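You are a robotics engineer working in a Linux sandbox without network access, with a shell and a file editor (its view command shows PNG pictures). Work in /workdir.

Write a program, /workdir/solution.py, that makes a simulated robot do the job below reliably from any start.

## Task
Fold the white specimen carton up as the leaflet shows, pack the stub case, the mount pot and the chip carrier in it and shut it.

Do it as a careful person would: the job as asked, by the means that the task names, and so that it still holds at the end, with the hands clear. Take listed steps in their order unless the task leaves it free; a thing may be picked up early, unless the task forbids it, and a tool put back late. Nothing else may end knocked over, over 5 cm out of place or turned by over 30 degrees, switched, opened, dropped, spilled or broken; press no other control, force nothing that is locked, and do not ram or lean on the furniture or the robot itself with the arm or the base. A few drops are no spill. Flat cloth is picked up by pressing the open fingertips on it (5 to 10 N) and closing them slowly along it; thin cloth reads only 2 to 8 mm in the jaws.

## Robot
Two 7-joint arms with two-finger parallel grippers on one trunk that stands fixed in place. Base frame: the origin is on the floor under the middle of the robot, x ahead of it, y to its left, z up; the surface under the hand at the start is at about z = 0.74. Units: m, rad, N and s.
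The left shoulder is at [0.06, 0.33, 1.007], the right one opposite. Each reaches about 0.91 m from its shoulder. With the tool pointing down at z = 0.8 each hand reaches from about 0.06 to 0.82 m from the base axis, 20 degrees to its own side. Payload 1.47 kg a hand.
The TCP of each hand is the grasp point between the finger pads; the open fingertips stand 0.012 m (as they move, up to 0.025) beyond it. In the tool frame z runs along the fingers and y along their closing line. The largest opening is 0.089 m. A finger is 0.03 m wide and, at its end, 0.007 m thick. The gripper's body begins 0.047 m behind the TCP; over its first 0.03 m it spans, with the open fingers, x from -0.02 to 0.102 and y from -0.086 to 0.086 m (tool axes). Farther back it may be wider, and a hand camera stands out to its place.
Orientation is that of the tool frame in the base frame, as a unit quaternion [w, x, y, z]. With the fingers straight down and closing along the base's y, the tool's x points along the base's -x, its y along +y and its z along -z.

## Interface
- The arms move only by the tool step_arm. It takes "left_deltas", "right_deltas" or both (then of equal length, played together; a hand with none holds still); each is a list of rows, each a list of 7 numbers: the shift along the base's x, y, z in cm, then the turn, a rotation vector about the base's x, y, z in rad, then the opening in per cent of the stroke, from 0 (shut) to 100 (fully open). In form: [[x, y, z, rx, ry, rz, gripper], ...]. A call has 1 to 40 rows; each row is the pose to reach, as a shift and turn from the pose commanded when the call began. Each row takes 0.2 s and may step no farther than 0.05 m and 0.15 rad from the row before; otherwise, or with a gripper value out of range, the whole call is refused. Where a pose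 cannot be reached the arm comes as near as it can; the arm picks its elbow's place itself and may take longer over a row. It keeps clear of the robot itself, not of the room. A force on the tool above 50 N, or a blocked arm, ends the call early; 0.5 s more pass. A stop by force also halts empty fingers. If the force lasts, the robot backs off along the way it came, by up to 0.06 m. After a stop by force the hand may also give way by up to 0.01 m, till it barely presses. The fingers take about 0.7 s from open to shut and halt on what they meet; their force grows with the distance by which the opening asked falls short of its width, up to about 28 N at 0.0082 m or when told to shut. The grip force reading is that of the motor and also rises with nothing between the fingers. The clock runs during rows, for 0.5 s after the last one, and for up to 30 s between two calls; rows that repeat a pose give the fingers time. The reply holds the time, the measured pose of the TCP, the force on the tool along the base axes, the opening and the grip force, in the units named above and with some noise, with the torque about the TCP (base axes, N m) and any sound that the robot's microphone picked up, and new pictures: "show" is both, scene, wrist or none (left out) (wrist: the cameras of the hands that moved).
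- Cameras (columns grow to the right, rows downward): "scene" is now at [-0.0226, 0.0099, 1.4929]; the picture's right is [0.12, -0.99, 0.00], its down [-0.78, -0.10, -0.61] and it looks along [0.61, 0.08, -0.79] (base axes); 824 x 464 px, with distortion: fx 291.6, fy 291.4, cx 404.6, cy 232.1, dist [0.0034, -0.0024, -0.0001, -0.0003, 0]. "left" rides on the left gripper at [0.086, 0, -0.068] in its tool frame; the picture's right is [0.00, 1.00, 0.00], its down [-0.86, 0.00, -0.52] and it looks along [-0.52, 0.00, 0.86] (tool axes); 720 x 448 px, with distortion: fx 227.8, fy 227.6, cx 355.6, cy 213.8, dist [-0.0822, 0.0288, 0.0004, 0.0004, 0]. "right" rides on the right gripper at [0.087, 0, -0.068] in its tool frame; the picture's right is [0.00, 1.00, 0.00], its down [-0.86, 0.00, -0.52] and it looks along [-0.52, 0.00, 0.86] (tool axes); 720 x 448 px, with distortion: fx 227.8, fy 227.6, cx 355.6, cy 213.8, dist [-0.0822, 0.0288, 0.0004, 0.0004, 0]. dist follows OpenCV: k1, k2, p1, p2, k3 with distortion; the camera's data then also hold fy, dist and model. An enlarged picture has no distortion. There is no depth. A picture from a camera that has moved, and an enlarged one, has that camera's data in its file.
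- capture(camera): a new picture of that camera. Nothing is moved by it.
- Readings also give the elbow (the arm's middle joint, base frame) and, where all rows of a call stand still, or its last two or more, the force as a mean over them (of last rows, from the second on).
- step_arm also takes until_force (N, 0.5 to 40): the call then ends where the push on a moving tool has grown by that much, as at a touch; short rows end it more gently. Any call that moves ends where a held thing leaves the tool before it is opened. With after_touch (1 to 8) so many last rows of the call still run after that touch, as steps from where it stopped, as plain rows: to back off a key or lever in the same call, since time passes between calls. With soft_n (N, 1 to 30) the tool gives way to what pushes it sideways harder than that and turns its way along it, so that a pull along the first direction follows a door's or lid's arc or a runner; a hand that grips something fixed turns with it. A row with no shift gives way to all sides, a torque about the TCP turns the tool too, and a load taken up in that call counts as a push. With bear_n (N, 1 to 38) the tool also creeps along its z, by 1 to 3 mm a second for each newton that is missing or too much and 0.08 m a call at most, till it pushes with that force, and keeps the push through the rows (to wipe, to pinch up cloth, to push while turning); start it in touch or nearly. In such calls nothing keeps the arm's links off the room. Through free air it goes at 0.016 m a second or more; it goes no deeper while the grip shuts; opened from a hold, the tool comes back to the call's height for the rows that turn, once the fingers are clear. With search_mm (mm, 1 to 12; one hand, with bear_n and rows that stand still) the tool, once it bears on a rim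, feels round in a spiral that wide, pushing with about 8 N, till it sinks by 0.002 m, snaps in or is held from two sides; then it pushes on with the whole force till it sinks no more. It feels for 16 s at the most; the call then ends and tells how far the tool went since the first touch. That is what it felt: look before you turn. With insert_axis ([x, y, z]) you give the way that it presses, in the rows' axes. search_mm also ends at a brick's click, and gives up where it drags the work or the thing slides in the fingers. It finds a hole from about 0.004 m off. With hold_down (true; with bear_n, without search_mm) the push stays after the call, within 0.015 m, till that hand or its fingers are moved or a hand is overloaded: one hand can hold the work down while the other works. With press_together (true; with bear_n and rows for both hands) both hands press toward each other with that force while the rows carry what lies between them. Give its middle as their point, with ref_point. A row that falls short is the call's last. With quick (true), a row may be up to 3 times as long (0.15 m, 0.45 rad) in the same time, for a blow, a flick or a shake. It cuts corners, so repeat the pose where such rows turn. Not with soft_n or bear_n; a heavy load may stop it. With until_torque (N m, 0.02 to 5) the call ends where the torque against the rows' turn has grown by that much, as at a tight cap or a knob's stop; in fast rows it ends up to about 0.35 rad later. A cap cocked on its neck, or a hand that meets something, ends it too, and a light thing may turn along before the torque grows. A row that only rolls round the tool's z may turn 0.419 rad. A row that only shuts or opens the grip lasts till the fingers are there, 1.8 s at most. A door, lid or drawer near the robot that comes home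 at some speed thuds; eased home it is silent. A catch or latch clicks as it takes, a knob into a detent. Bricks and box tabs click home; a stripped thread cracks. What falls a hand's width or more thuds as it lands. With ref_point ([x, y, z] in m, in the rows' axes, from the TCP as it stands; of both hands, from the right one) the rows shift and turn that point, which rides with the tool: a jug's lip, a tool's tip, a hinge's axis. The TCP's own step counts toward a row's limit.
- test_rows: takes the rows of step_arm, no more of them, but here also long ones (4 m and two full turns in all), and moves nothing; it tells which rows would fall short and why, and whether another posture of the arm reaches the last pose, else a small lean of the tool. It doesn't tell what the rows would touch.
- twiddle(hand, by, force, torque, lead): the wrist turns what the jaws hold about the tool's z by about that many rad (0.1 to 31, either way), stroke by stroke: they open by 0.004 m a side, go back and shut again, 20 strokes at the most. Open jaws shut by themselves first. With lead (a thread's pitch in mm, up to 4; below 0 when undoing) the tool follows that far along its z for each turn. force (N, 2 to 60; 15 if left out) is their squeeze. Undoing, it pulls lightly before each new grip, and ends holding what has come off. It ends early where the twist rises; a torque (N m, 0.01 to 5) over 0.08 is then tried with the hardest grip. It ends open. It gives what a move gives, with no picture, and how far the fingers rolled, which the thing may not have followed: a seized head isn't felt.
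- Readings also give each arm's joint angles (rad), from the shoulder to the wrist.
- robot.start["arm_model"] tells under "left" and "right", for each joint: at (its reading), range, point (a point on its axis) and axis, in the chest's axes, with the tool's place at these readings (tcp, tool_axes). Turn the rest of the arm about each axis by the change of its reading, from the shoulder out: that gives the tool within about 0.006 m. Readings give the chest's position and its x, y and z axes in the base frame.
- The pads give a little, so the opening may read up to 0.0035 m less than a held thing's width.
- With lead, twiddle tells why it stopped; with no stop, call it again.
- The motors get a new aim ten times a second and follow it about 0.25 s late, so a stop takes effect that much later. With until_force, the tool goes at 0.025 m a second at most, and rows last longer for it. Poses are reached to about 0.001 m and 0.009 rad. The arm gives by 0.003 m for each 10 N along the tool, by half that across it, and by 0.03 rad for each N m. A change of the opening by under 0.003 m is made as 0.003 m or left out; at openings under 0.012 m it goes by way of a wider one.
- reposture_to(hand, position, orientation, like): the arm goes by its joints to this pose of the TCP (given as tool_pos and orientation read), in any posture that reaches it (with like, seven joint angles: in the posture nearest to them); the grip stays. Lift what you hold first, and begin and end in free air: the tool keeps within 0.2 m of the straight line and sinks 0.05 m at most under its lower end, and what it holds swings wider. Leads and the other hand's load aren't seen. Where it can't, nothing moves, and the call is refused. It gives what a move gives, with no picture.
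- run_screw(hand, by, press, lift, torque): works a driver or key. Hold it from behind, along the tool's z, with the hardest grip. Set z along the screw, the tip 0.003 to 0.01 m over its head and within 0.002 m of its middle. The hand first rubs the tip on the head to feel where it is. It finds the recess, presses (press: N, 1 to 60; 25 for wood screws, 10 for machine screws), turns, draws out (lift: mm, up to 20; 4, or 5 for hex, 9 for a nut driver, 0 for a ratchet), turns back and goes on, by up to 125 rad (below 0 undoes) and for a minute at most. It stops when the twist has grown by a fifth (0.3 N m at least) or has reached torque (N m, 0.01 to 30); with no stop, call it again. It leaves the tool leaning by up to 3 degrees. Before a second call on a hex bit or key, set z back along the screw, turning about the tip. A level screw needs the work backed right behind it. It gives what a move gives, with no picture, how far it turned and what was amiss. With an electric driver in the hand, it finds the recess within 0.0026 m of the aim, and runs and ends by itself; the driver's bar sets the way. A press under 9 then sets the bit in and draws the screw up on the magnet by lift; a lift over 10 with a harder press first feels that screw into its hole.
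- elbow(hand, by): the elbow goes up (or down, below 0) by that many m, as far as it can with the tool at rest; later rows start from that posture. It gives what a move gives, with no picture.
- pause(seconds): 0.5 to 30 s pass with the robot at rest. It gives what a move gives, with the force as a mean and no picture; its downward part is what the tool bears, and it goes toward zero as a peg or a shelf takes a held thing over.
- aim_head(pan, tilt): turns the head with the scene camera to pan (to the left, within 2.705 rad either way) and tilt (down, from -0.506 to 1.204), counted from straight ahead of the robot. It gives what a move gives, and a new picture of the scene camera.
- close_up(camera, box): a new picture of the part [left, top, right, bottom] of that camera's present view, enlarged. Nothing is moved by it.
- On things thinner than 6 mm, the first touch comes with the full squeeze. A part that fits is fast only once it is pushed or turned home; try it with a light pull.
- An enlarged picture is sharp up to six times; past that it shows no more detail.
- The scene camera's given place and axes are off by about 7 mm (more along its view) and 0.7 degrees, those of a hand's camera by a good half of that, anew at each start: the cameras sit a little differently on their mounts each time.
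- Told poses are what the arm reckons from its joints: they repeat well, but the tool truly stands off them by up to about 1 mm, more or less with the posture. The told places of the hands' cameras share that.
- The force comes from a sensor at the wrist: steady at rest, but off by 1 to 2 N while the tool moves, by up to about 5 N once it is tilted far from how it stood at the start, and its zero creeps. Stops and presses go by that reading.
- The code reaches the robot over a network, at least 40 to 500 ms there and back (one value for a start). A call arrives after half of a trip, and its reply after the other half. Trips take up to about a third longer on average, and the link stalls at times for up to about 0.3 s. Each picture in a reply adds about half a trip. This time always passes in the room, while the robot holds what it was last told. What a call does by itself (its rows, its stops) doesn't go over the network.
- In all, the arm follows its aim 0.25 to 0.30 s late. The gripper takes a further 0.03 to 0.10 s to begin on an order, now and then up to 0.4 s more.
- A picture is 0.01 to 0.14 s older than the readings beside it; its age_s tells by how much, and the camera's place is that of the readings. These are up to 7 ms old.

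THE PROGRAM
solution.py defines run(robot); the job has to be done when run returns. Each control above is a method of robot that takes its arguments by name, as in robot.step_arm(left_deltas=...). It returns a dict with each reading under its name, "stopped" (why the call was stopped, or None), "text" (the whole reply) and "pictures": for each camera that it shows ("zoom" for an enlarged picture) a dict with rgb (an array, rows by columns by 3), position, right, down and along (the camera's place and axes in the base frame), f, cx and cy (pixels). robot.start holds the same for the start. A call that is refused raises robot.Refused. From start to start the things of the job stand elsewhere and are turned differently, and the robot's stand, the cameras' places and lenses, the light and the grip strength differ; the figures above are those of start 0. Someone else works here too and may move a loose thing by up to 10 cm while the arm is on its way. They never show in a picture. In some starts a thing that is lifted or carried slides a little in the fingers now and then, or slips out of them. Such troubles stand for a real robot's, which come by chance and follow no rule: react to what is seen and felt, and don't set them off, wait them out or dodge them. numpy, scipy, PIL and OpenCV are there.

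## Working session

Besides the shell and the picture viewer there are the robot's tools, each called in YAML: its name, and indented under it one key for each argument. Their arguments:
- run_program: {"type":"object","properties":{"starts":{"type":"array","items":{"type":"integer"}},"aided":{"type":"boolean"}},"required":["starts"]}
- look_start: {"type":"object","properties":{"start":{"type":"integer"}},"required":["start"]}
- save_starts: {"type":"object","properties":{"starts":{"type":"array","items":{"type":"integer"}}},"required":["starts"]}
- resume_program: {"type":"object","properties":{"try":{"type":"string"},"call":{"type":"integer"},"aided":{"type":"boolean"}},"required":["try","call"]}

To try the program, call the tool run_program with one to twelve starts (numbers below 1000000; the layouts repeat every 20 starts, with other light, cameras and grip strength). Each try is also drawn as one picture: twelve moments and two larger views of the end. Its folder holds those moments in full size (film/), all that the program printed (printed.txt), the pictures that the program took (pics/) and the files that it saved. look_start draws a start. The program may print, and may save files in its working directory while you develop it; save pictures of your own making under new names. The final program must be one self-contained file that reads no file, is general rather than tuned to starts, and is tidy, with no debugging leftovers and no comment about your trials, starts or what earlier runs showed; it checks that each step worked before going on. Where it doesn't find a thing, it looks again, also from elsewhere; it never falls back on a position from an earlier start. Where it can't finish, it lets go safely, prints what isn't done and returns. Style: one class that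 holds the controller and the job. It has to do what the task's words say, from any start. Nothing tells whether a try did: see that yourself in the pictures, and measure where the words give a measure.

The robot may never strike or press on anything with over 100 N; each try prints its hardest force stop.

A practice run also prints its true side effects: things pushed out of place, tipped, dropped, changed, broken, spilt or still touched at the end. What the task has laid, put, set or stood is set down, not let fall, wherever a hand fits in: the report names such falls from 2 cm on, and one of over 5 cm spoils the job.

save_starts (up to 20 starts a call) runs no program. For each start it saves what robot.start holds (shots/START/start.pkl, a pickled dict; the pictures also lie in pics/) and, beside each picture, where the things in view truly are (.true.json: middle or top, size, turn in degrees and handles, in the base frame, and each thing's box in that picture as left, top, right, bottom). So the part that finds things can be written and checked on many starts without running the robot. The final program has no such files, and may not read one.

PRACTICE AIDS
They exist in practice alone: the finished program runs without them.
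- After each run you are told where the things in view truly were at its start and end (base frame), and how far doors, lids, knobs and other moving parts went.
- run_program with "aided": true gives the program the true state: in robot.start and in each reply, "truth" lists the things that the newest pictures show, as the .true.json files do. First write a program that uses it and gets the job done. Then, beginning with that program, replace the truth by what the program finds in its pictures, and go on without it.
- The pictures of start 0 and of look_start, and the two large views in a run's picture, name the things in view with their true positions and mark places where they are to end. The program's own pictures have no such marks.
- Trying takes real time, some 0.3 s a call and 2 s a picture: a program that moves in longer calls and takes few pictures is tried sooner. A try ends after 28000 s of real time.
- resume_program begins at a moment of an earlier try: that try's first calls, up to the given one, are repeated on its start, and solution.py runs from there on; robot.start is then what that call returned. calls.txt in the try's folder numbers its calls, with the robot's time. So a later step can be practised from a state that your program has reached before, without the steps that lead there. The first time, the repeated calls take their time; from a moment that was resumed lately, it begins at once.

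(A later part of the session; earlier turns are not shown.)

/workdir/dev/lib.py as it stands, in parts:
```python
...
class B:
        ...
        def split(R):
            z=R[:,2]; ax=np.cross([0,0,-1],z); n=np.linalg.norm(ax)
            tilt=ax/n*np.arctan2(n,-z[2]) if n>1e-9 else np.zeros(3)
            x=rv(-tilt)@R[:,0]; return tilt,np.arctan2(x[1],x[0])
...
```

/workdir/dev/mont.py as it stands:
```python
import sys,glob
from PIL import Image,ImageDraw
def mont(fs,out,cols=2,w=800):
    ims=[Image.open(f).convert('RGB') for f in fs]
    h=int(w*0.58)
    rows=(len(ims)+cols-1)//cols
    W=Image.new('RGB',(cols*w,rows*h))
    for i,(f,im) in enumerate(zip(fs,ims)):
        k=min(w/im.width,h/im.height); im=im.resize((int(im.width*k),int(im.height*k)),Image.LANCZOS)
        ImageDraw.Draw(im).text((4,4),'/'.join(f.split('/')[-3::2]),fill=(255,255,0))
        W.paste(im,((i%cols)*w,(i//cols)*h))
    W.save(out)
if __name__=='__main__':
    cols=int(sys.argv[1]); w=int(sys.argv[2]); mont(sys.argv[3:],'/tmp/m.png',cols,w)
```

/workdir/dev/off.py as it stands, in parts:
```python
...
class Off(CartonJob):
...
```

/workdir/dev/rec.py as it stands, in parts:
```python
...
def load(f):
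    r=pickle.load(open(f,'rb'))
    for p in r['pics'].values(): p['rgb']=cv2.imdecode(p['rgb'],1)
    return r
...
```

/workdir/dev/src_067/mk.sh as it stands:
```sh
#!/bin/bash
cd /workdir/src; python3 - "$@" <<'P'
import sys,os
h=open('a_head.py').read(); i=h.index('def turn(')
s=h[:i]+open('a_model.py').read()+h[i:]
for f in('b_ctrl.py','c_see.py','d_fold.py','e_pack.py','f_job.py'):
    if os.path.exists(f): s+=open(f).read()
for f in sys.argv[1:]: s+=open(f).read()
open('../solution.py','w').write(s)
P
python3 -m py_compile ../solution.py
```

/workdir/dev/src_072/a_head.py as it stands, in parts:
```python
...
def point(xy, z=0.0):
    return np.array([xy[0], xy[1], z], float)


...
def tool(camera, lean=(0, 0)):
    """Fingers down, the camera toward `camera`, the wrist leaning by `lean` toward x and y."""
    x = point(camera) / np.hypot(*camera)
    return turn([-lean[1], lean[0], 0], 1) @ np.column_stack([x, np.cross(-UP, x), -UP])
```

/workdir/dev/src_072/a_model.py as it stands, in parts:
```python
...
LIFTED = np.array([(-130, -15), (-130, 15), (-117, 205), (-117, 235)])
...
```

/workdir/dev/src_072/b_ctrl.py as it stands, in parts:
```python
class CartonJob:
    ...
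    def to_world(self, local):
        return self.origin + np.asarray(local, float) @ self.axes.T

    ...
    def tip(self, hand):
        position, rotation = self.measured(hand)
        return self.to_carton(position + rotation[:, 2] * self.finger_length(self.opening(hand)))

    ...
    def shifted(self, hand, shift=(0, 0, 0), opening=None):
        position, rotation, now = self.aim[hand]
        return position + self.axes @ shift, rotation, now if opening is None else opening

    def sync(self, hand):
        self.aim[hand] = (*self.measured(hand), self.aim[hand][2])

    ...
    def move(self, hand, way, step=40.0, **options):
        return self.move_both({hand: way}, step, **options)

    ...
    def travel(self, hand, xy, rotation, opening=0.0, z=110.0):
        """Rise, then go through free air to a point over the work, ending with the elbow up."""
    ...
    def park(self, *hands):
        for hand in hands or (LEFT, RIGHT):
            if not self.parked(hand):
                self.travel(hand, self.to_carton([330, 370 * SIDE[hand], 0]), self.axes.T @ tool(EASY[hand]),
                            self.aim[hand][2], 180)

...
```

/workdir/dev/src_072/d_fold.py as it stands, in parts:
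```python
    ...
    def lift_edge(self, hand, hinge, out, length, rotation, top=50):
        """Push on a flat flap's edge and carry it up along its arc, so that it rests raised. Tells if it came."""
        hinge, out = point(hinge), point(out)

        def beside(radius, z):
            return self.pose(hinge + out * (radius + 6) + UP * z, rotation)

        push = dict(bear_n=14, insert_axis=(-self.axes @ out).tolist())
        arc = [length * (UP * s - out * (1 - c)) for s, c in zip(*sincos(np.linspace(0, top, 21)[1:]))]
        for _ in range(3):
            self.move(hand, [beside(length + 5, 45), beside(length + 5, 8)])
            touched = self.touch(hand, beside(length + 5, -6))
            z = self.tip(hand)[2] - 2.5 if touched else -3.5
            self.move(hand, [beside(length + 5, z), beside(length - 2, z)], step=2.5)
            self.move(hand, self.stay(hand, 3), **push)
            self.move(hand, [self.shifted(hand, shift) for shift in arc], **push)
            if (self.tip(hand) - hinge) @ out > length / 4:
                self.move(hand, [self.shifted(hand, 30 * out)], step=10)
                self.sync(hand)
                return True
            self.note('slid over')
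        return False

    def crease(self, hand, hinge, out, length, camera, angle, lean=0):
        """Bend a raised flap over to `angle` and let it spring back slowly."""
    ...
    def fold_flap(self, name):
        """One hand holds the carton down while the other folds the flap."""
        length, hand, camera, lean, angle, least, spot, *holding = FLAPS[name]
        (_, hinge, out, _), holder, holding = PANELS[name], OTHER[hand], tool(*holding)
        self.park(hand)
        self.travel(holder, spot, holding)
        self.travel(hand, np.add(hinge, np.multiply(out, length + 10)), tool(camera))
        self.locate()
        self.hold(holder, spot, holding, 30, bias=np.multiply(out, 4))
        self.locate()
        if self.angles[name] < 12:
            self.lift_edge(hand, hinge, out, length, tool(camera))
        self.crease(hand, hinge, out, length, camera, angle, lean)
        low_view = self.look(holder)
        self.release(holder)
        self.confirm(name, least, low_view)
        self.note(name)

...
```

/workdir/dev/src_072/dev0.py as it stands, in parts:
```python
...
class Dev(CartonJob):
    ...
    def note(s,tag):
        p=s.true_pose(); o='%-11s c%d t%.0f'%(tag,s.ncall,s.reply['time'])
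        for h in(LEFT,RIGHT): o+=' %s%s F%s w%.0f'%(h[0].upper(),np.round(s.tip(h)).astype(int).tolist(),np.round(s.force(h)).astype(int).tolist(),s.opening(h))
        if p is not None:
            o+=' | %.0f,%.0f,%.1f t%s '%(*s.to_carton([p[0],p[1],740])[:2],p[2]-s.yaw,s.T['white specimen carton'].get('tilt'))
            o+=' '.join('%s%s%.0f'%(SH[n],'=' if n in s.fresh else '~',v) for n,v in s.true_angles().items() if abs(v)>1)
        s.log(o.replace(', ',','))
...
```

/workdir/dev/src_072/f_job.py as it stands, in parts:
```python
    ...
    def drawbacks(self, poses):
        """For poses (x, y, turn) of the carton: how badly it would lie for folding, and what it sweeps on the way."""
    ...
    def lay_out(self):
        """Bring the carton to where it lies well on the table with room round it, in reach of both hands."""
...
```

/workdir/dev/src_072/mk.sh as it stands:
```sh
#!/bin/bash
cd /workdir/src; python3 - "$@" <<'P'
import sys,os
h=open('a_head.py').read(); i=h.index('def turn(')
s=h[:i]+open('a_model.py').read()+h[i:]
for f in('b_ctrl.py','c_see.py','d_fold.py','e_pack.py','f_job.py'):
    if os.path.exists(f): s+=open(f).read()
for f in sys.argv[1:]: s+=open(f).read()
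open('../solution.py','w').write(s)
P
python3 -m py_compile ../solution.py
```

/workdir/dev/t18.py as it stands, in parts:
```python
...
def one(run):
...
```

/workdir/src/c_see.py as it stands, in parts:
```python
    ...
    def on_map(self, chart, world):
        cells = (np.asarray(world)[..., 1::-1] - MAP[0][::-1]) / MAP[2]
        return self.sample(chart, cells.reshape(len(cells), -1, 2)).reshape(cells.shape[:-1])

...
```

```bash
cd /workdir; python3 dev/mont.py 2 640 runs/082_start251000/pics/309_right.png runs/082_start251000/pics/310_zoom.png runs/082_start251000/pics/311_scene.png runs/079_start251000/pics/$(ls runs/079_start251000/pics | grep scene.png | tail -1); ls runs/*/trace.txt | tail -40 | tr '\n' ' '
```

```text
runs/052_start13/trace.txt runs/053_start8/trace.txt runs/054_start0/trace.txt runs/054_start12/trace.txt runs/054_start14/trace.txt runs/054_start3/trace.txt runs/054_start8/trace.txt runs/054_start9/trace.txt runs/055_start0/trace.txt runs/055_start1/trace.txt runs/055_start10/trace.txt runs/055_start2/trace.txt runs/055_start4/trace.txt runs/055_start5/trace.txt runs/055_start6/trace.txt runs/055_start7/trace.txt runs/056_start1/trace.txt runs/057_start10/trace.txt runs/057_start11/trace.txt runs/057_start13/trace.txt runs/057_start15/trace.txt runs/057_start16/trace.txt runs/057_start17/trace.txt runs/057_start18/trace.txt runs/057_start19/trace.txt runs/057_start4/trace.txt runs/058_start13/trace.txt runs/059_start13/trace.txt runs/060_start13/trace.txt runs/061_start19/trace.txt runs/062_start19/trace.txt runs/063_start19/trace.txt runs/064_start19/trace.txt runs/065_start12/trace.txt runs/065_start14/trace.txt runs/065_start3/trace.txt runs/065_start8/trace.txt runs/065_start9/trace.txt runs/066_start9/trace.txt runs/067_start9/trace.txt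 
```

View /tmp/m.png

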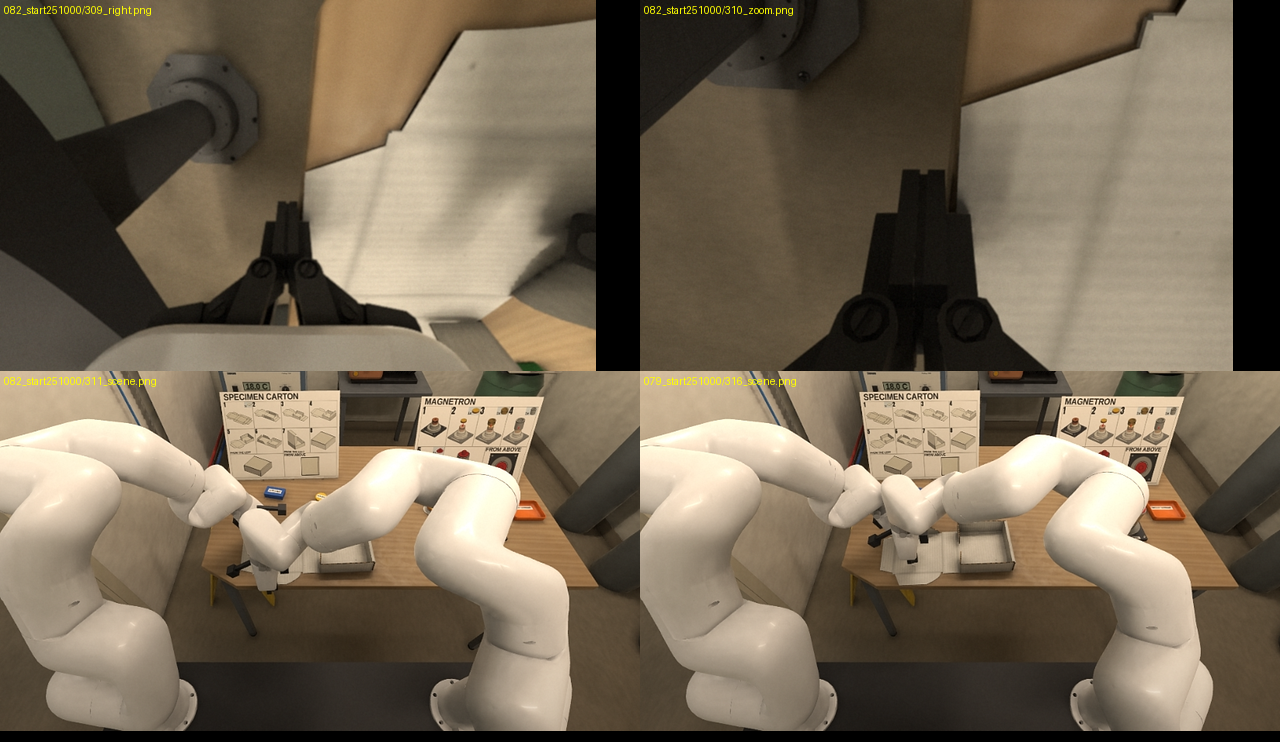

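```bash
cd /workdir; cat dev/t18.py; grep -n "def map_table" -A48 src/c_see.py; grep -n "LIFTED\|BEARING\|WORK_ROOM" -A1 src/a_model.py; ls runs/077_start251000/pics | grep png | head -30 | tr '\n' ' '
```

```text
# replay calibration of the unaided runs; store mounts
from t16 import *
import glob
from multiprocessing import Pool
def one(run):
    fs=[f for f in sorted(glob.glob(run+'/pics/*.png')) if '000_' not in f.split('/')[-1]]
    iz=[i for i,f in enumerate(fs) if 'zoom' in f][0]
    s=Off(); v=view(s,fs[1]); s.search(v); q0=s.fit([v],(6,3,2))
    V=[view(s,f) for f in fs[iz-8:iz-1]]
    q=s.fit(V,(24,12,6,3,2),(LEFT,RIGHT,'scene'))
    v=view(s,fs[iz-1]); s.pic=pic(fs[iz]); z=s.look('scene',s.to_world([[0,0,0],[9,9,9]]))
    for n in ITEMS: s.spot(z,n)
    s.map_table(v)
    return run[14:],dict(q0=q0,q=q,mounts=s.mounts,origin=s.origin,yaw=s.yaw,places=s.places,room=s.room,support=s.support)
if __name__=='__main__':
    with Pool(2) as p: R=dict(p.map(one,sorted(glob.glob('/workdir/runs/06[89]_*')+glob.glob('/workdir/runs/072_*'))))
    pickle.dump(R,open('/tmp/cal_%s.pkl'%sys.argv[1],'wb'))
    for k,r in R.items(): print(k,round(r['q0'],2),round(r['q'],2),r['origin'].round(1),len(r['places']))
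199:    def map_table(self, view):
200-        """Map how far each place lies inside the table's edge, and how far from what else stands on it."""
201-        shapes = [self.outline(view, [name])[0] for name in PANELS]
202-        shapes += [self.solid(name, place, self.stances[name]) for name, place in self.places.items()]
203-        drawn = np.zeros_like(view['red'])
204-        for shape in shapes:
205-            cv2.fillConvexPoly(drawn, cv2.convexHull(np.round(self.project(view, shape)).astype(np.int32)), 1)
206-        known = cv2.dilate(self.top_view(view, drawn, *MAP), np.ones((7, 7))) > 0.5
207-        light = self.top_view(view, view['red'], *MAP) * (self.top_view(view, view['table'], *MAP) > 0.5)
208-        light /= np.percentile(light[light > 0], 85)
209-        wood, lit = (cv2.morphologyEx(np.uint8(light > low), cv2.MORPH_OPEN, np.ones((3, 3))) for low in (0.62, 0.72))
210-        _, labels = cv2.connectedComponents(lit | known)
211-        lit &= labels == np.bincount(labels[known]).argmax()
212-        table = np.zeros_like(wood)
213-        cv2.fillConvexPoly(table, np.round(cv2.boxPoints(cv2.minAreaRect(cv2.findNonZero(lit)))).astype(np.int32), 1)
214-        things = np.uint8(cv2.erode(table, np.ones((21, 21))) & (1 - wood) & ~known)
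215-        things = cv2.morphologyEx(things, cv2.MORPH_OPEN, np.ones((7, 7)))
216-        middle = cv2.erode(table, np.ones((75, 75)))  # grown again with round corners, as corners may be cut off
217-        outside, self.room = (MAP[2] * cv2.distanceTransform(1 - mask, cv2.DIST_L2, 5) for mask in (middle, things))
218-        self.support = 37 * MAP[2] - outside
219-
220-    def on_map(self, chart, world):
221-        cells = (np.asarray(world)[..., 1::-1] - MAP[0][::-1]) / MAP[2]
222-        return self.sample(chart, cells.reshape(len(cells), -1, 2)).reshape(cells.shape[:-1])
223-
224-    def clearance(self, world, but=None):
225-        """How far these points are from the items and from what else stands on the table."""
226-        room = self.on_map(self.room, world)
227-        for name, place in self.places.items():
228-            if name != but:
229-                radius = ITEMS[name][1]
230-                local = np.abs((world[..., :2] - place[:2]) @ turn(UP, place[2])[:2, :2])
231-                beyond = np.maximum(local - self.size(name)[:2] + radius, 0)
232-                room = np.minimum(room, np.linalg.norm(beyond, axis=-1) - radius)
233-        return room
234-
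235-    def size(self, name):
236-        """Half an item's extent as it stands: across the fingers, between them, and upright."""
237-        return np.take(ITEMS[name][0], self.stances[name])
238-
239-    def solid(self, name, place, stance):
240-        """Points round the two faces of an item that stands at x, y and turn."""
241-        half, radius, _ = ITEMS[name]
242-        ring = np.sign(COMPASS) * np.subtract(half[:2], radius) + radius * COMPASS
243-        points = np.vstack([np.insert(ring, 2, z, axis=1) for z in (-half[2], half[2])])[:, stance]
244-        return point(place, self.origin[2] + half[stance[2]]) + points @ turn(UP, place[2]).T
245-
246-    @staticmethod
247-    def coloured(view, name):
71:BEARING = np.array([(-100, -78), (-100, 78), (-90, 220), (0, 335), (0, -200)])
72:LIFTED = np.array([(-130, -15), (-130, 15), (-117, 205), (-117, 235)])
73:WORK_ROOM = np.array([(140, y) for y in range(-139, 140, 20)] + [(161, y) for y in (-15, 0, 15)]
74-                     + [(147, y) for y in (205, 220, 235)]
000_left.png 000_right.png 000_scene.png 004_scene.png 005_scene.png 017_left.png 018_right.png 022_left.png 023_right.png 027_left.png 028_right.png 033_scene.png 034_scene.png 035_zoom.png 039_left.png 040_right.png 041_scene.png 051_left.png 052_right.png 053_scene.png 058_left.png 059_right.png 060_scene.png 066_left.png 067_right.png 068_scene.png 082_left.png 084_left.png 085_right.png 092_left.png 
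```

```bash
cd /workdir/dev; cat t16.py; cat > t24.py <<'E'
from t18 import *
import t18
def two(run):
    k,r=one(run)
    s=Off(); s.__dict__.update({a:r[a] for a in('mounts','origin','yaw','places','room','support')})
    poses = np.mgrid[330:561:5, -170:-15:8, -9:10:3].reshape(3, -1).T.astype(float)
    c=s.drawbacks(np.vstack([poses,np.r_[s.origin[:2],s.yaw]]))
    r['goal']=poses[c[:-1].argmin()]; r['costs']=c[-1],c.min()
    return k,r
if __name__=='__main__':
    with Pool(2) as p: R=dict(p.map(two,sorted(glob.glob('/workdir/runs/06[89]_*')+glob.glob('/workdir/runs/07[2347]_*'))))
    pickle.dump(R,open('/workdir/dev/cal_all.pkl','wb'))
    for k,r in sorted(R.items(),key=lambda kr:int(kr[0].split('start')[1])%20):
        s=Off(); s.__dict__.update({a:r[a] for a in('mounts','origin','yaw','places','room','support')})
        s.origin=np.r_[r['goal'][:2],740]; s.yaw=r['goal'][2]
        e=s.on_map(s.support,s.to_world(np.c_[LIFTED,np.zeros(4)]))
        xs=np.arange(200,500.); ed=[xs[np.argmax(s.on_map(s.support,np.c_[xs,np.full(300,y)])>0)] for y in(-100,120)]
        print(int(k.split('start')[1])%20,k,r['origin'].round(),round(r['yaw']),r['goal'],np.round(r['costs'],1),e.round(),ed)
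E
time python3 t24.py
```

```text
from off import *
import json
from PIL import Image
def pic(f):
    p=json.load(open(f[:-4]+'.json')); p['rgb']=np.array(Image.open(f).convert('RGB')); return p
def view(s,f):
    s.pic=pic(f); c=f.split('_')[-1][:-4]
    return s.look(c)
if __name__=='__main__':
  ims=[]
  for n in (366,368,414,416,418):
    s=Off(); s.origin=np.array([540.,-100,740]); f='/workdir/runs/072_start53017/pics/%d_left.png'%n
    v=view(s,f); ok=s.spot(v,'mount pot',np.array([735.,31,0]))
    print(n,ok,'wood',v['wood'],[(d[0].round(),round(d[1],2)) for d in s.debug[:1]])
    for d in s.debug[:1]:
        top=point(d[0],761); px=s.project(v,top+9*np.insert(COMPASS,2,0,axis=1))[None]
        w=s.sample(v['card'],px)/(s.sample(v['red'],px)+8); print(np.percentile(w,75),w.max(), 'pure white',(255/v['wood']-255)/.48/263)
    ims.append((str(n),np.uint8(np.dstack([s.coloured(v,'mount pot')]*3)*255)))
  sheet(ims,2,720)
0 068_start100 [503.  -9. 740.] 0 [495. -98.   3.] [10.6  1.1] [-16. -18. -15. -16.] [np.float64(383.0), np.float64(383.0)]
0 072_start64000 [503.  -9. 740.] 0 [495. -98.   3.] [10.7  1.1] [-16. -18. -15. -16.] [np.float64(383.0), np.float64(383.0)]
0 074_start340100 [503.  -9. 740.] 0 [495. -98.   3.] [10.2  0.7] [-12. -14. -11. -12.] [np.float64(379.0), np.float64(379.0)]
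0 077_start251000 [503. -10. 740.] 0 [495. -98.   3.] [10.5  1.1] [-16. -18. -15. -16.] [np.float64(383.0), np.float64(383.0)]
1 068_start221 [429.  58. 740.] -11 [440. -98.   0.] [45.5  0. ] [28. 28. 41. 41.] [np.float64(283.0), np.float64(283.0)]
1 073_start163001 [428.  58. 740.] -11 [440. -98.   0.] [44.6  0. ] [32. 32. 45. 45.] [np.float64(279.0), np.float64(279.0)]
2 068_start342 [467.  83. 740.] 20 [440. -82.   0.] [65.1  0. ] [28. 28. 41. 41.] [np.float64(283.0), np.float64(283.0)]
2 073_start174002 [466.  83. 740.] 20 [440. -82.   0.] [65.2  0. ] [28. 28. 41. 41.] [np.float64(283.0), np.float64(283.0)]
3 068_start463 [ 518. -118.  740.] 33 [450. -66.   3.] [78.9  0.6] [-13. -15. -12. -16.] [np.float64(335.0), np.float64(335.0)]
3 073_start185003 [ 517. -119.  740.] 33 [445. -66.   3.] [77.3  0.6] [-14. -16. -13. -17.] [np.float64(331.0), np.float64(331.0)]
3 077_start284003 [ 518. -120.  740.] 33 [445. -66.   3.] [75.8  0.6] [-14. -16. -13. -17.] [np.float64(331.0), np.float64(331.0)]
4 068_start584 [ 440. -131.  740.] 3 [ 400. -114.    0.] [14.8  0.1] [40. 40. 53. 53.] [np.float64(231.0), np.float64(231.0)]
4 072_start75004 [ 439. -131.  740.] 3 [ 400. -114.    0.] [13.8  0.1] [40. 40. 53. 53.] [np.float64(231.0), np.float64(231.0)]
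4 074_start451224 [ 440. -131.  740.] 3 [ 400. -114.    0.] [14.6  0.1] [44. 44. 57. 57.] [np.float64(227.0), np.float64(227.0)]
5 068_start705 [477.   4. 740.] 23 [430. -98.   0.] [31.7  0. ] [70. 70. 83. 83.] [np.float64(231.0), np.float64(231.0)]
5 073_start196005 [476.   4. 740.] 23 [430. -98.   0.] [32.3  0. ] [70. 70. 83. 83.] [np.float64(231.0), np.float64(231.0)]
6 068_start826 [ 506. -142.  740.] 16 [485. -98.   0.] [15.2  0.1] [25. 25. 38. 38.] [np.float64(331.0), np.float64(331.0)]
6 073_start207006 [ 504. -142.  740.] 16 [485. -98.   0.] [15.1  0.1] [25. 25. 38. 38.] [np.float64(331.0), np.float64(331.0)]
6 077_start295006 [ 506. -142.  740.] 16 [485. -98.   0.] [14.6  0.1] [25. 25. 38. 38.] [np.float64(331.0), np.float64(331.0)]
7 068_start947 [402.  92. 740.] 27 [395. -74.   3.] [94.6  0.3] [36. 34. 37. 36.] [np.float64(231.0), np.float64(231.0)]
7 073_start218007 [402.  93. 740.] 27 [395. -74.   3.] [94.9  0.3] [36. 34. 37. 36.] [np.float64(231.0), np.float64(231.0)]
7 077_start339007 [402.  92. 740.] 27 [395. -74.   3.] [95.8  0.3] [36. 34. 37. 36.] [np.float64(231.0), np.float64(231.0)]
8 068_start1068 [ 347. -153.  740.] -17 [360. -98.   3.] [50.3  0.9] [49. 47. 50. 49.] [np.float64(200.0), np.float64(200.0)]
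8 072_start31008 [ 347. -153.  740.] -17 [360. -98.   3.] [49.8  0.9] [49. 47. 50. 49.] [np.float64(200.0), np.float64(200.0)]
8 074_start562348 [ 347. -153.  740.] -17 [360. -98.   3.] [49.7  0.9] [49. 47. 50. 49.] [np.float64(200.0), np.float64(200.0)]
9 068_start1189 [355. -34. 740.] -12 [345. -98.   3.] [23.9  1.8] [-18. -20. -13. -14.] [np.float64(235.0), np.float64(231.0)]
9 073_start130009 [355. -34. 740.] -12 [ 385. -138.    3.] [23.1  1.5] [26. 24. 27. 26.] [np.float64(231.0), np.float64(231.0)]
9 077_start328009 [355. -34. 740.] -12 [ 385. -138.    3.] [23.   1.5] [26. 24. 27. 26.] [np.float64(231.0), np.float64(231.0)]
10 069_start2010 [463.   1. 740.] 25 [445. -98.   3.] [69.4  0.5] [-14. -16. -13. -14.] [np.float64(331.0), np.float64(331.0)]
10 072_start86010 [462.  -0. 740.] 25 [445. -98.   3.] [69.1  0.5] [-14. -16. -13. -14.] [np.float64(331.0), np.float64(331.0)]
10 074_start673470 [462.   0. 740.] 25 [445. -98.   3.] [69.8  0.5] [-14. -16. -13. -14.] [np.float64(331.0), np.float64(331.0)]
10 077_start240010 [463.   1. 740.] 25 [445. -98.   3.] [69.2  0.5] [-14. -16. -13. -14.] [np.float64(331.0), np.float64(331.0)]
10 077_start673470 [462.   0. 740.] 25 [445. -98.   3.] [69.6  0.5] [-14. -16. -13. -14.] [np.float64(331.0), np.float64(331.0)]
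11 069_start3131 [369. 109. 740.] 13 [360. -74.   0.] [79.9  0.9] [48. 48. 61. 61.] [np.float64(200.0), np.float64(200.0)]
11 072_start97011 [368. 108. 740.] 13 [360. -74.   0.] [80.6  0.9] [48. 48. 61. 61.] [np.float64(200.0), np.float64(200.0)]
11 074_start784591 [368. 108. 740.] 13 [360. -74.   0.] [78.6  0.9] [52. 52. 65. 65.] [np.float64(200.0), np.float64(200.0)]
12 069_start4252 [555. -89. 740.] 9 [495. -98.   3.] [17.8  0.7] [-12. -14. -11. -12.] [np.float64(379.0), np.float64(379.0)]
12 072_start20012 [556. -89. 740.] 9 [495. -98.   3.] [20.2  1.1] [-16. -18. -15. -16.] [np.float64(383.0), np.float64(383.0)]
12 074_start895612 [555. -89. 740.] 9 [495. -98.   3.] [16.   0.7] [-12. -14. -11. -12.] [np.float64(379.0), np.float64(379.0)]
12 077_start262012 [556. -89. 740.] 9 [495. -98.   3.] [18.2  0.7] [-12. -14. -11. -12.] [np.float64(379.0), np.float64(379.0)]
13 069_start5373 [ 603. -214.  740.] 25 [ 485. -114.    3.] [47.4  0.2] [26. 24. 27. 26.] [np.float64(331.0), np.float64(331.0)]
13 072_start42013 [ 602. -214.  740.] 25 [ 485. -114.    3.] [46.8  0.2] [26. 24. 27. 26.] [np.float64(331.0), np.float64(331.0)]
13 074_start906733 [ 602. -214.  740.] 25 [ 485. -114.    3.] [47.5  0.2] [26. 24. 27. 26.] [np.float64(331.0), np.float64(331.0)]
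13 077_start306013 [ 602. -214.  740.] 25 [ 485. -114.    3.] [46.4  0.2] [26. 24. 27. 26.] [np.float64(331.0), np.float64(331.0)]
14 069_start6494 [551.  80. 740.] 15 [495. -98.   3.] [73.4  0.7] [-12. -14. -11. -12.] [np.float64(379.0), np.float64(379.0)]
14 072_start119014 [551.  81. 740.] 15 [495. -98.   3.] [73.8  0.7] [-12. -14. -11. -12.] [np.float64(379.0), np.float64(379.0)]
14 073_start152014 [551.  80. 740.] 16 [495. -98.   3.] [70.2  1.1] [-16. -18. -15. -16.] [np.float64(383.0), np.float64(383.0)]
14 077_start317014 [550.  80. 740.] 15 [495. -98.   3.] [73.6  0.7] [-12. -14. -11. -12.] [np.float64(379.0), np.float64(379.0)]
15 069_start7515 [376.   8. 740.] 15 [ 405. -106.    0.] [22.7  0.1] [45. 45. 58. 58.] [np.float64(231.0), np.float64(231.0)]
15 074_start917855 [374.   7. 740.] 15 [400. -98.   0.] [22.8  0.1] [40. 40. 53. 53.] [np.float64(231.0), np.float64(231.0)]
16 069_start8636 [379. -16. 740.] -3 [370. -74.   0.] [5.  0.6] [66. 66. 79. 79.] [np.float64(200.0), np.float64(200.0)]
16 073_start229016 [379. -16. 740.] -3 [370. -74.   0.] [5.1 0.7] [62. 62. 75. 75.] [np.float64(200.0), np.float64(200.0)]
17 069_start9757 [550. -47. 740.] 7 [495. -98.   3.] [3.5 0.7] [-12. -14. -11. -12.] [np.float64(379.0), np.float64(379.0)]
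17 072_start53017 [551. -46. 740.] 7 [495. -98.   3.] [3.7 0.7] [-12. -14. -11. -12.] [np.float64(379.0), np.float64(379.0)]
17 073_start53017 [551. -46. 740.] 7 [495. -98.   3.] [3.7 0.7] [-12. -14. -11. -12.] [np.float64(379.0), np.float64(379.0)]
17 074_start939097 [551. -47. 740.] 7 [490. -98.   3.] [3.7 0.7] [-13. -15. -12. -13.] [np.float64(375.0), np.float64(375.0)]
17 077_start273017 [550. -46. 740.] 7 [490. -98.   3.] [3.6 0.7] [-13. -15. -12. -13.] [np.float64(375.0), np.float64(375.0)]
18 069_start10878 [383. -23. 740.] 9 [395. -66.   3.] [19.8  0.3] [36. 34. 37. 33.] [np.float64(231.0), np.float64(231.0)]
18 073_start141018 [381. -23. 740.] 9 [400. -58.   0.] [20.   0.4] [40. 40. 53. 48.] [np.float64(231.0), np.float64(231.0)]
19 069_start11999 [369.  40. 740.] 4 [395. -98.   3.] [17.2  0.2] [84. 82. 85. 84.] [np.float64(200.0), np.float64(200.0)]
19 072_start108019 [368.  40. 740.] 3 [ 400. -106.    3.] [17.6  0.3] [89. 87. 90. 89.] [np.float64(200.0), np.float64(200.0)]
19 074_start928979 [368.  39. 740.] 3 [395. -98.   3.] [17.   0.2] [88. 86. 89. 88.] [np.float64(200.0), np.float64(200.0)]
real	1m28.374s
user	2m42.956s
sys	0m7.487s
```

```bash
cd /workdir; python3 - <<'E'
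import pickle,glob,numpy as np
for run in sorted(glob.glob('runs/05[457]_*')+glob.glob('runs/065_*')):
    S=[pickle.load(open(f,'rb')) for f in sorted(glob.glob(run+'/state*.pkl'))]
    if len(S)>8: print(run[5:].ljust(13),round(S[1]['origin'][0]),' '.join('%+3.0f'%(s['origin'][0]-S[1]['origin'][0]-220*np.radians(s['yaw']-S[1]['yaw'])) for s in S[2:10]))
E
grep -n "def locate" -A14 src/c_see.py; grep -n "def fold_angle" -A22 src/c_see.py
```

```text
054_start12   528  +2  +4  +5  +9  +9 +13 +15 +18
054_start14   497  +1  +4  +5  +8  +6 +10 +11 +13
054_start3    447  +1  +3  +3  +7  +5 +12 +11 +14
054_start8    363  +0  +1  +4  +7  +3  +6  +5  +7
054_start9    389  +1  +2  +5  +9  +7  +7  +7 +10
055_start0    524  +2  +5  +6 +10 +12 +14 +15 +18
055_start1    444  +0  +2  +3  +7  +4  +6  +6  +9
055_start10   446  +1  +4  +4  +7  +3  +6  +7  +9
055_start2    448  -0  +1  +3  +7  +5 +12 +11 +13
055_start4    401  +0  +2  +5  +8  +6  +7  +6  +8
055_start5    441  +1  +3  +4  +8  +5  +5  +4  +7
055_start6    477  +2  +4  +5  +8  +8 +12 +13 +15
055_start7    396  -0  +3  +4  +7  +4  +6  +4  +7
057_start10   445  +1  +2  +4  +8  +5  +9  +8 +10
057_start11   361  +0  +0  +3  +7  +3  +3  +3  +4
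057_start13   502  +3  +4  +5  +8  +8 +11 +12 +14
057_start15   404  +1  +3  +3  +7  +4  +5  +4  +7
057_start16   375  +1  +2  +5  +7  +3  +4  +3  +4
057_start17   522  +3  +6  +7 +10  +9 +14 +16 +19
057_start18   395  +0  +2  +4  +8  +5  +5  +5  +6
057_start19   402  +0  +1  +3  +6  +3  +7  +6  +8
057_start4    401  +0  +1  +3  +7  +3  +5  +5  +7
065_start12   528  +1  +4  +5  +8  +6  +8  +9 +12
065_start14   496  +2  +4  +6  +8  +5 +10 +12 +14
065_start3    448  +0  +2  +2  +6  +4  +8  +6  +9
065_start8    363  +0  +1  +3  +7  +5  +7  +7  +8
065_start9    386  +1  +2  +4  +6  +4  +4  +4  +6
183:    def locate(self, reaches=(12, 6, 3, 2)):
184-        """Find the carton again, from the head and from the hands that are over it."""
185-        views = [self.look(hand) for hand in (LEFT, RIGHT) if not self.parked(hand)] + [self.look('scene')]
186-        before = self.origin.copy(), self.yaw, dict(self.angles)
187-        for _ in range(4):
188-            start = self.origin.copy()
189-            quality = self.fit(views, reaches)
190-            if np.linalg.norm(self.origin - start) < 6:
191-                break
192-            reaches = reaches[-4:]
193-        if quality < 0.55 and self.agreement(views[-1:]) < 0.8:
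194-            self.origin, self.yaw, self.angles = before
195-            raise RuntimeError('the carton is not where it was')
196-
197-    # ------------------------------------------------------------------ the table and the items in pictures
155:    def fold_angle(self, views, name):
156-        """Try the whole range of one fold against the pictures and keep the angle that fits best."""
157-        scores = {}
158-        moved = [name] + [other for other in PANELS if PANELS[other][0] == name and not self.angles[other]]
159-        for angle in range(-10, 125):
160-            self.angles[name] = float(angle)
161-            scores[angle] = sum(np.clip(self.profiles(view, self.outline(view, moved), 0)[2], 0, None).sum()
162-                                for view in views)
163-        self.angles[name] = float(max(scores, key=scores.get))
164-        return self.angles[name]
165-
166-    def search(self, view):
167-        """Slide and turn the carton's silhouette over a top view of the whole work place."""
168-        (corner, _, step), half = MAP, 88
169-        card = self.top_view(view, np.clip(view['card'] / (view['red'] + 25), 0.3, 0.75), *MAP)
170-        eye, best = self.camera_frame(view)[0], (-np.inf,)
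171-        for self.yaw in range(-180, 180, 3):
172-            shape = np.zeros((2 * half + 1, 2 * half + 1), np.float32)
173-            for name in PANELS:
174-                rays = self.outline(view, [name])[0] - eye
175-                ground = eye + rays * (self.origin[2] - eye[2]) / rays[:, 2:] - self.origin
176-                cv2.fillPoly(shape, [np.round(ground[:, 1::-1] / step + half).astype(np.int32)], 1)
177-            ring = cv2.dilate(shape, np.ones((11, 11))) - shape
```

```bash
cd /workdir; python3 - <<'E'
p='src/d_fold.py'; s=open(p).read()
a=s.index("            self.move(hand, [self.shifted(hand, shift) for shift in arc], **push)")
b=s.index("            self.note('slid over')")
s=s[:a]+'''            try:
                self.move(hand, [self.shifted(hand, shift) for shift in arc], **push)
            finally:  # a finger that slides over the edge ends close to the other hand, so it always backs out
                came = (self.tip(hand) - hinge) @ out > length / 4
                self.move(hand, [self.shifted(hand, (30 if came else 80) * out)], step=10)
                self.sync(hand)
            if came:
                return True
'''+s[b:]
s=s.replace('''OTHER[hand], tool(*holding)
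        self.park(hand)
        self.travel(holder, spot, holding)
        self.travel(hand, np.add(hinge, np.multiply(out, length + 10)), tool(camera))
''','''OTHER[hand], tool(*holding)
        edge = point(hinge) + length * point(out)
        if -6 < self.on_map(self.support, self.to_world([edge]))[0] < 14:  # the table's edge would be in the way
            self.lay_out()
        self.park(hand)
        self.travel(holder, spot, holding)
        self.travel(hand, edge + 10 * point(out), tool(camera))
''')
open(p,'w').write(s)
E
grep -n "table's edge would" src/d_fold.py; src/mk.sh dev0.py y0.py; cat dev/sum.sh
```

```text
64:        if -6 < self.on_map(self.support, self.to_world([edge]))[0] < 14:  # the table's edge would be in the way
#!/bin/bash
# sum.sh RUN : one-line-per-step digest
for f in /workdir/runs/$1*/log.txt; do echo "== $f"; grep -v -E "^ (deep|eased)|held thing" $f | sed -E 's/ t[0-9]+ L\[.*\| / /; s/ (ns|fs|nfe|ffe|nbe|fbe|fw|wt|iw|bw|lid|lf|nw|fwg)[=~]-?[0-9]+//g; s/, /,/g; s/^ +//; s/  +/ /g; s/ t0 ?$//; s/ +$//' | tr '\n' '|' | sed 's/|#/\n#/g'; echo; done
```

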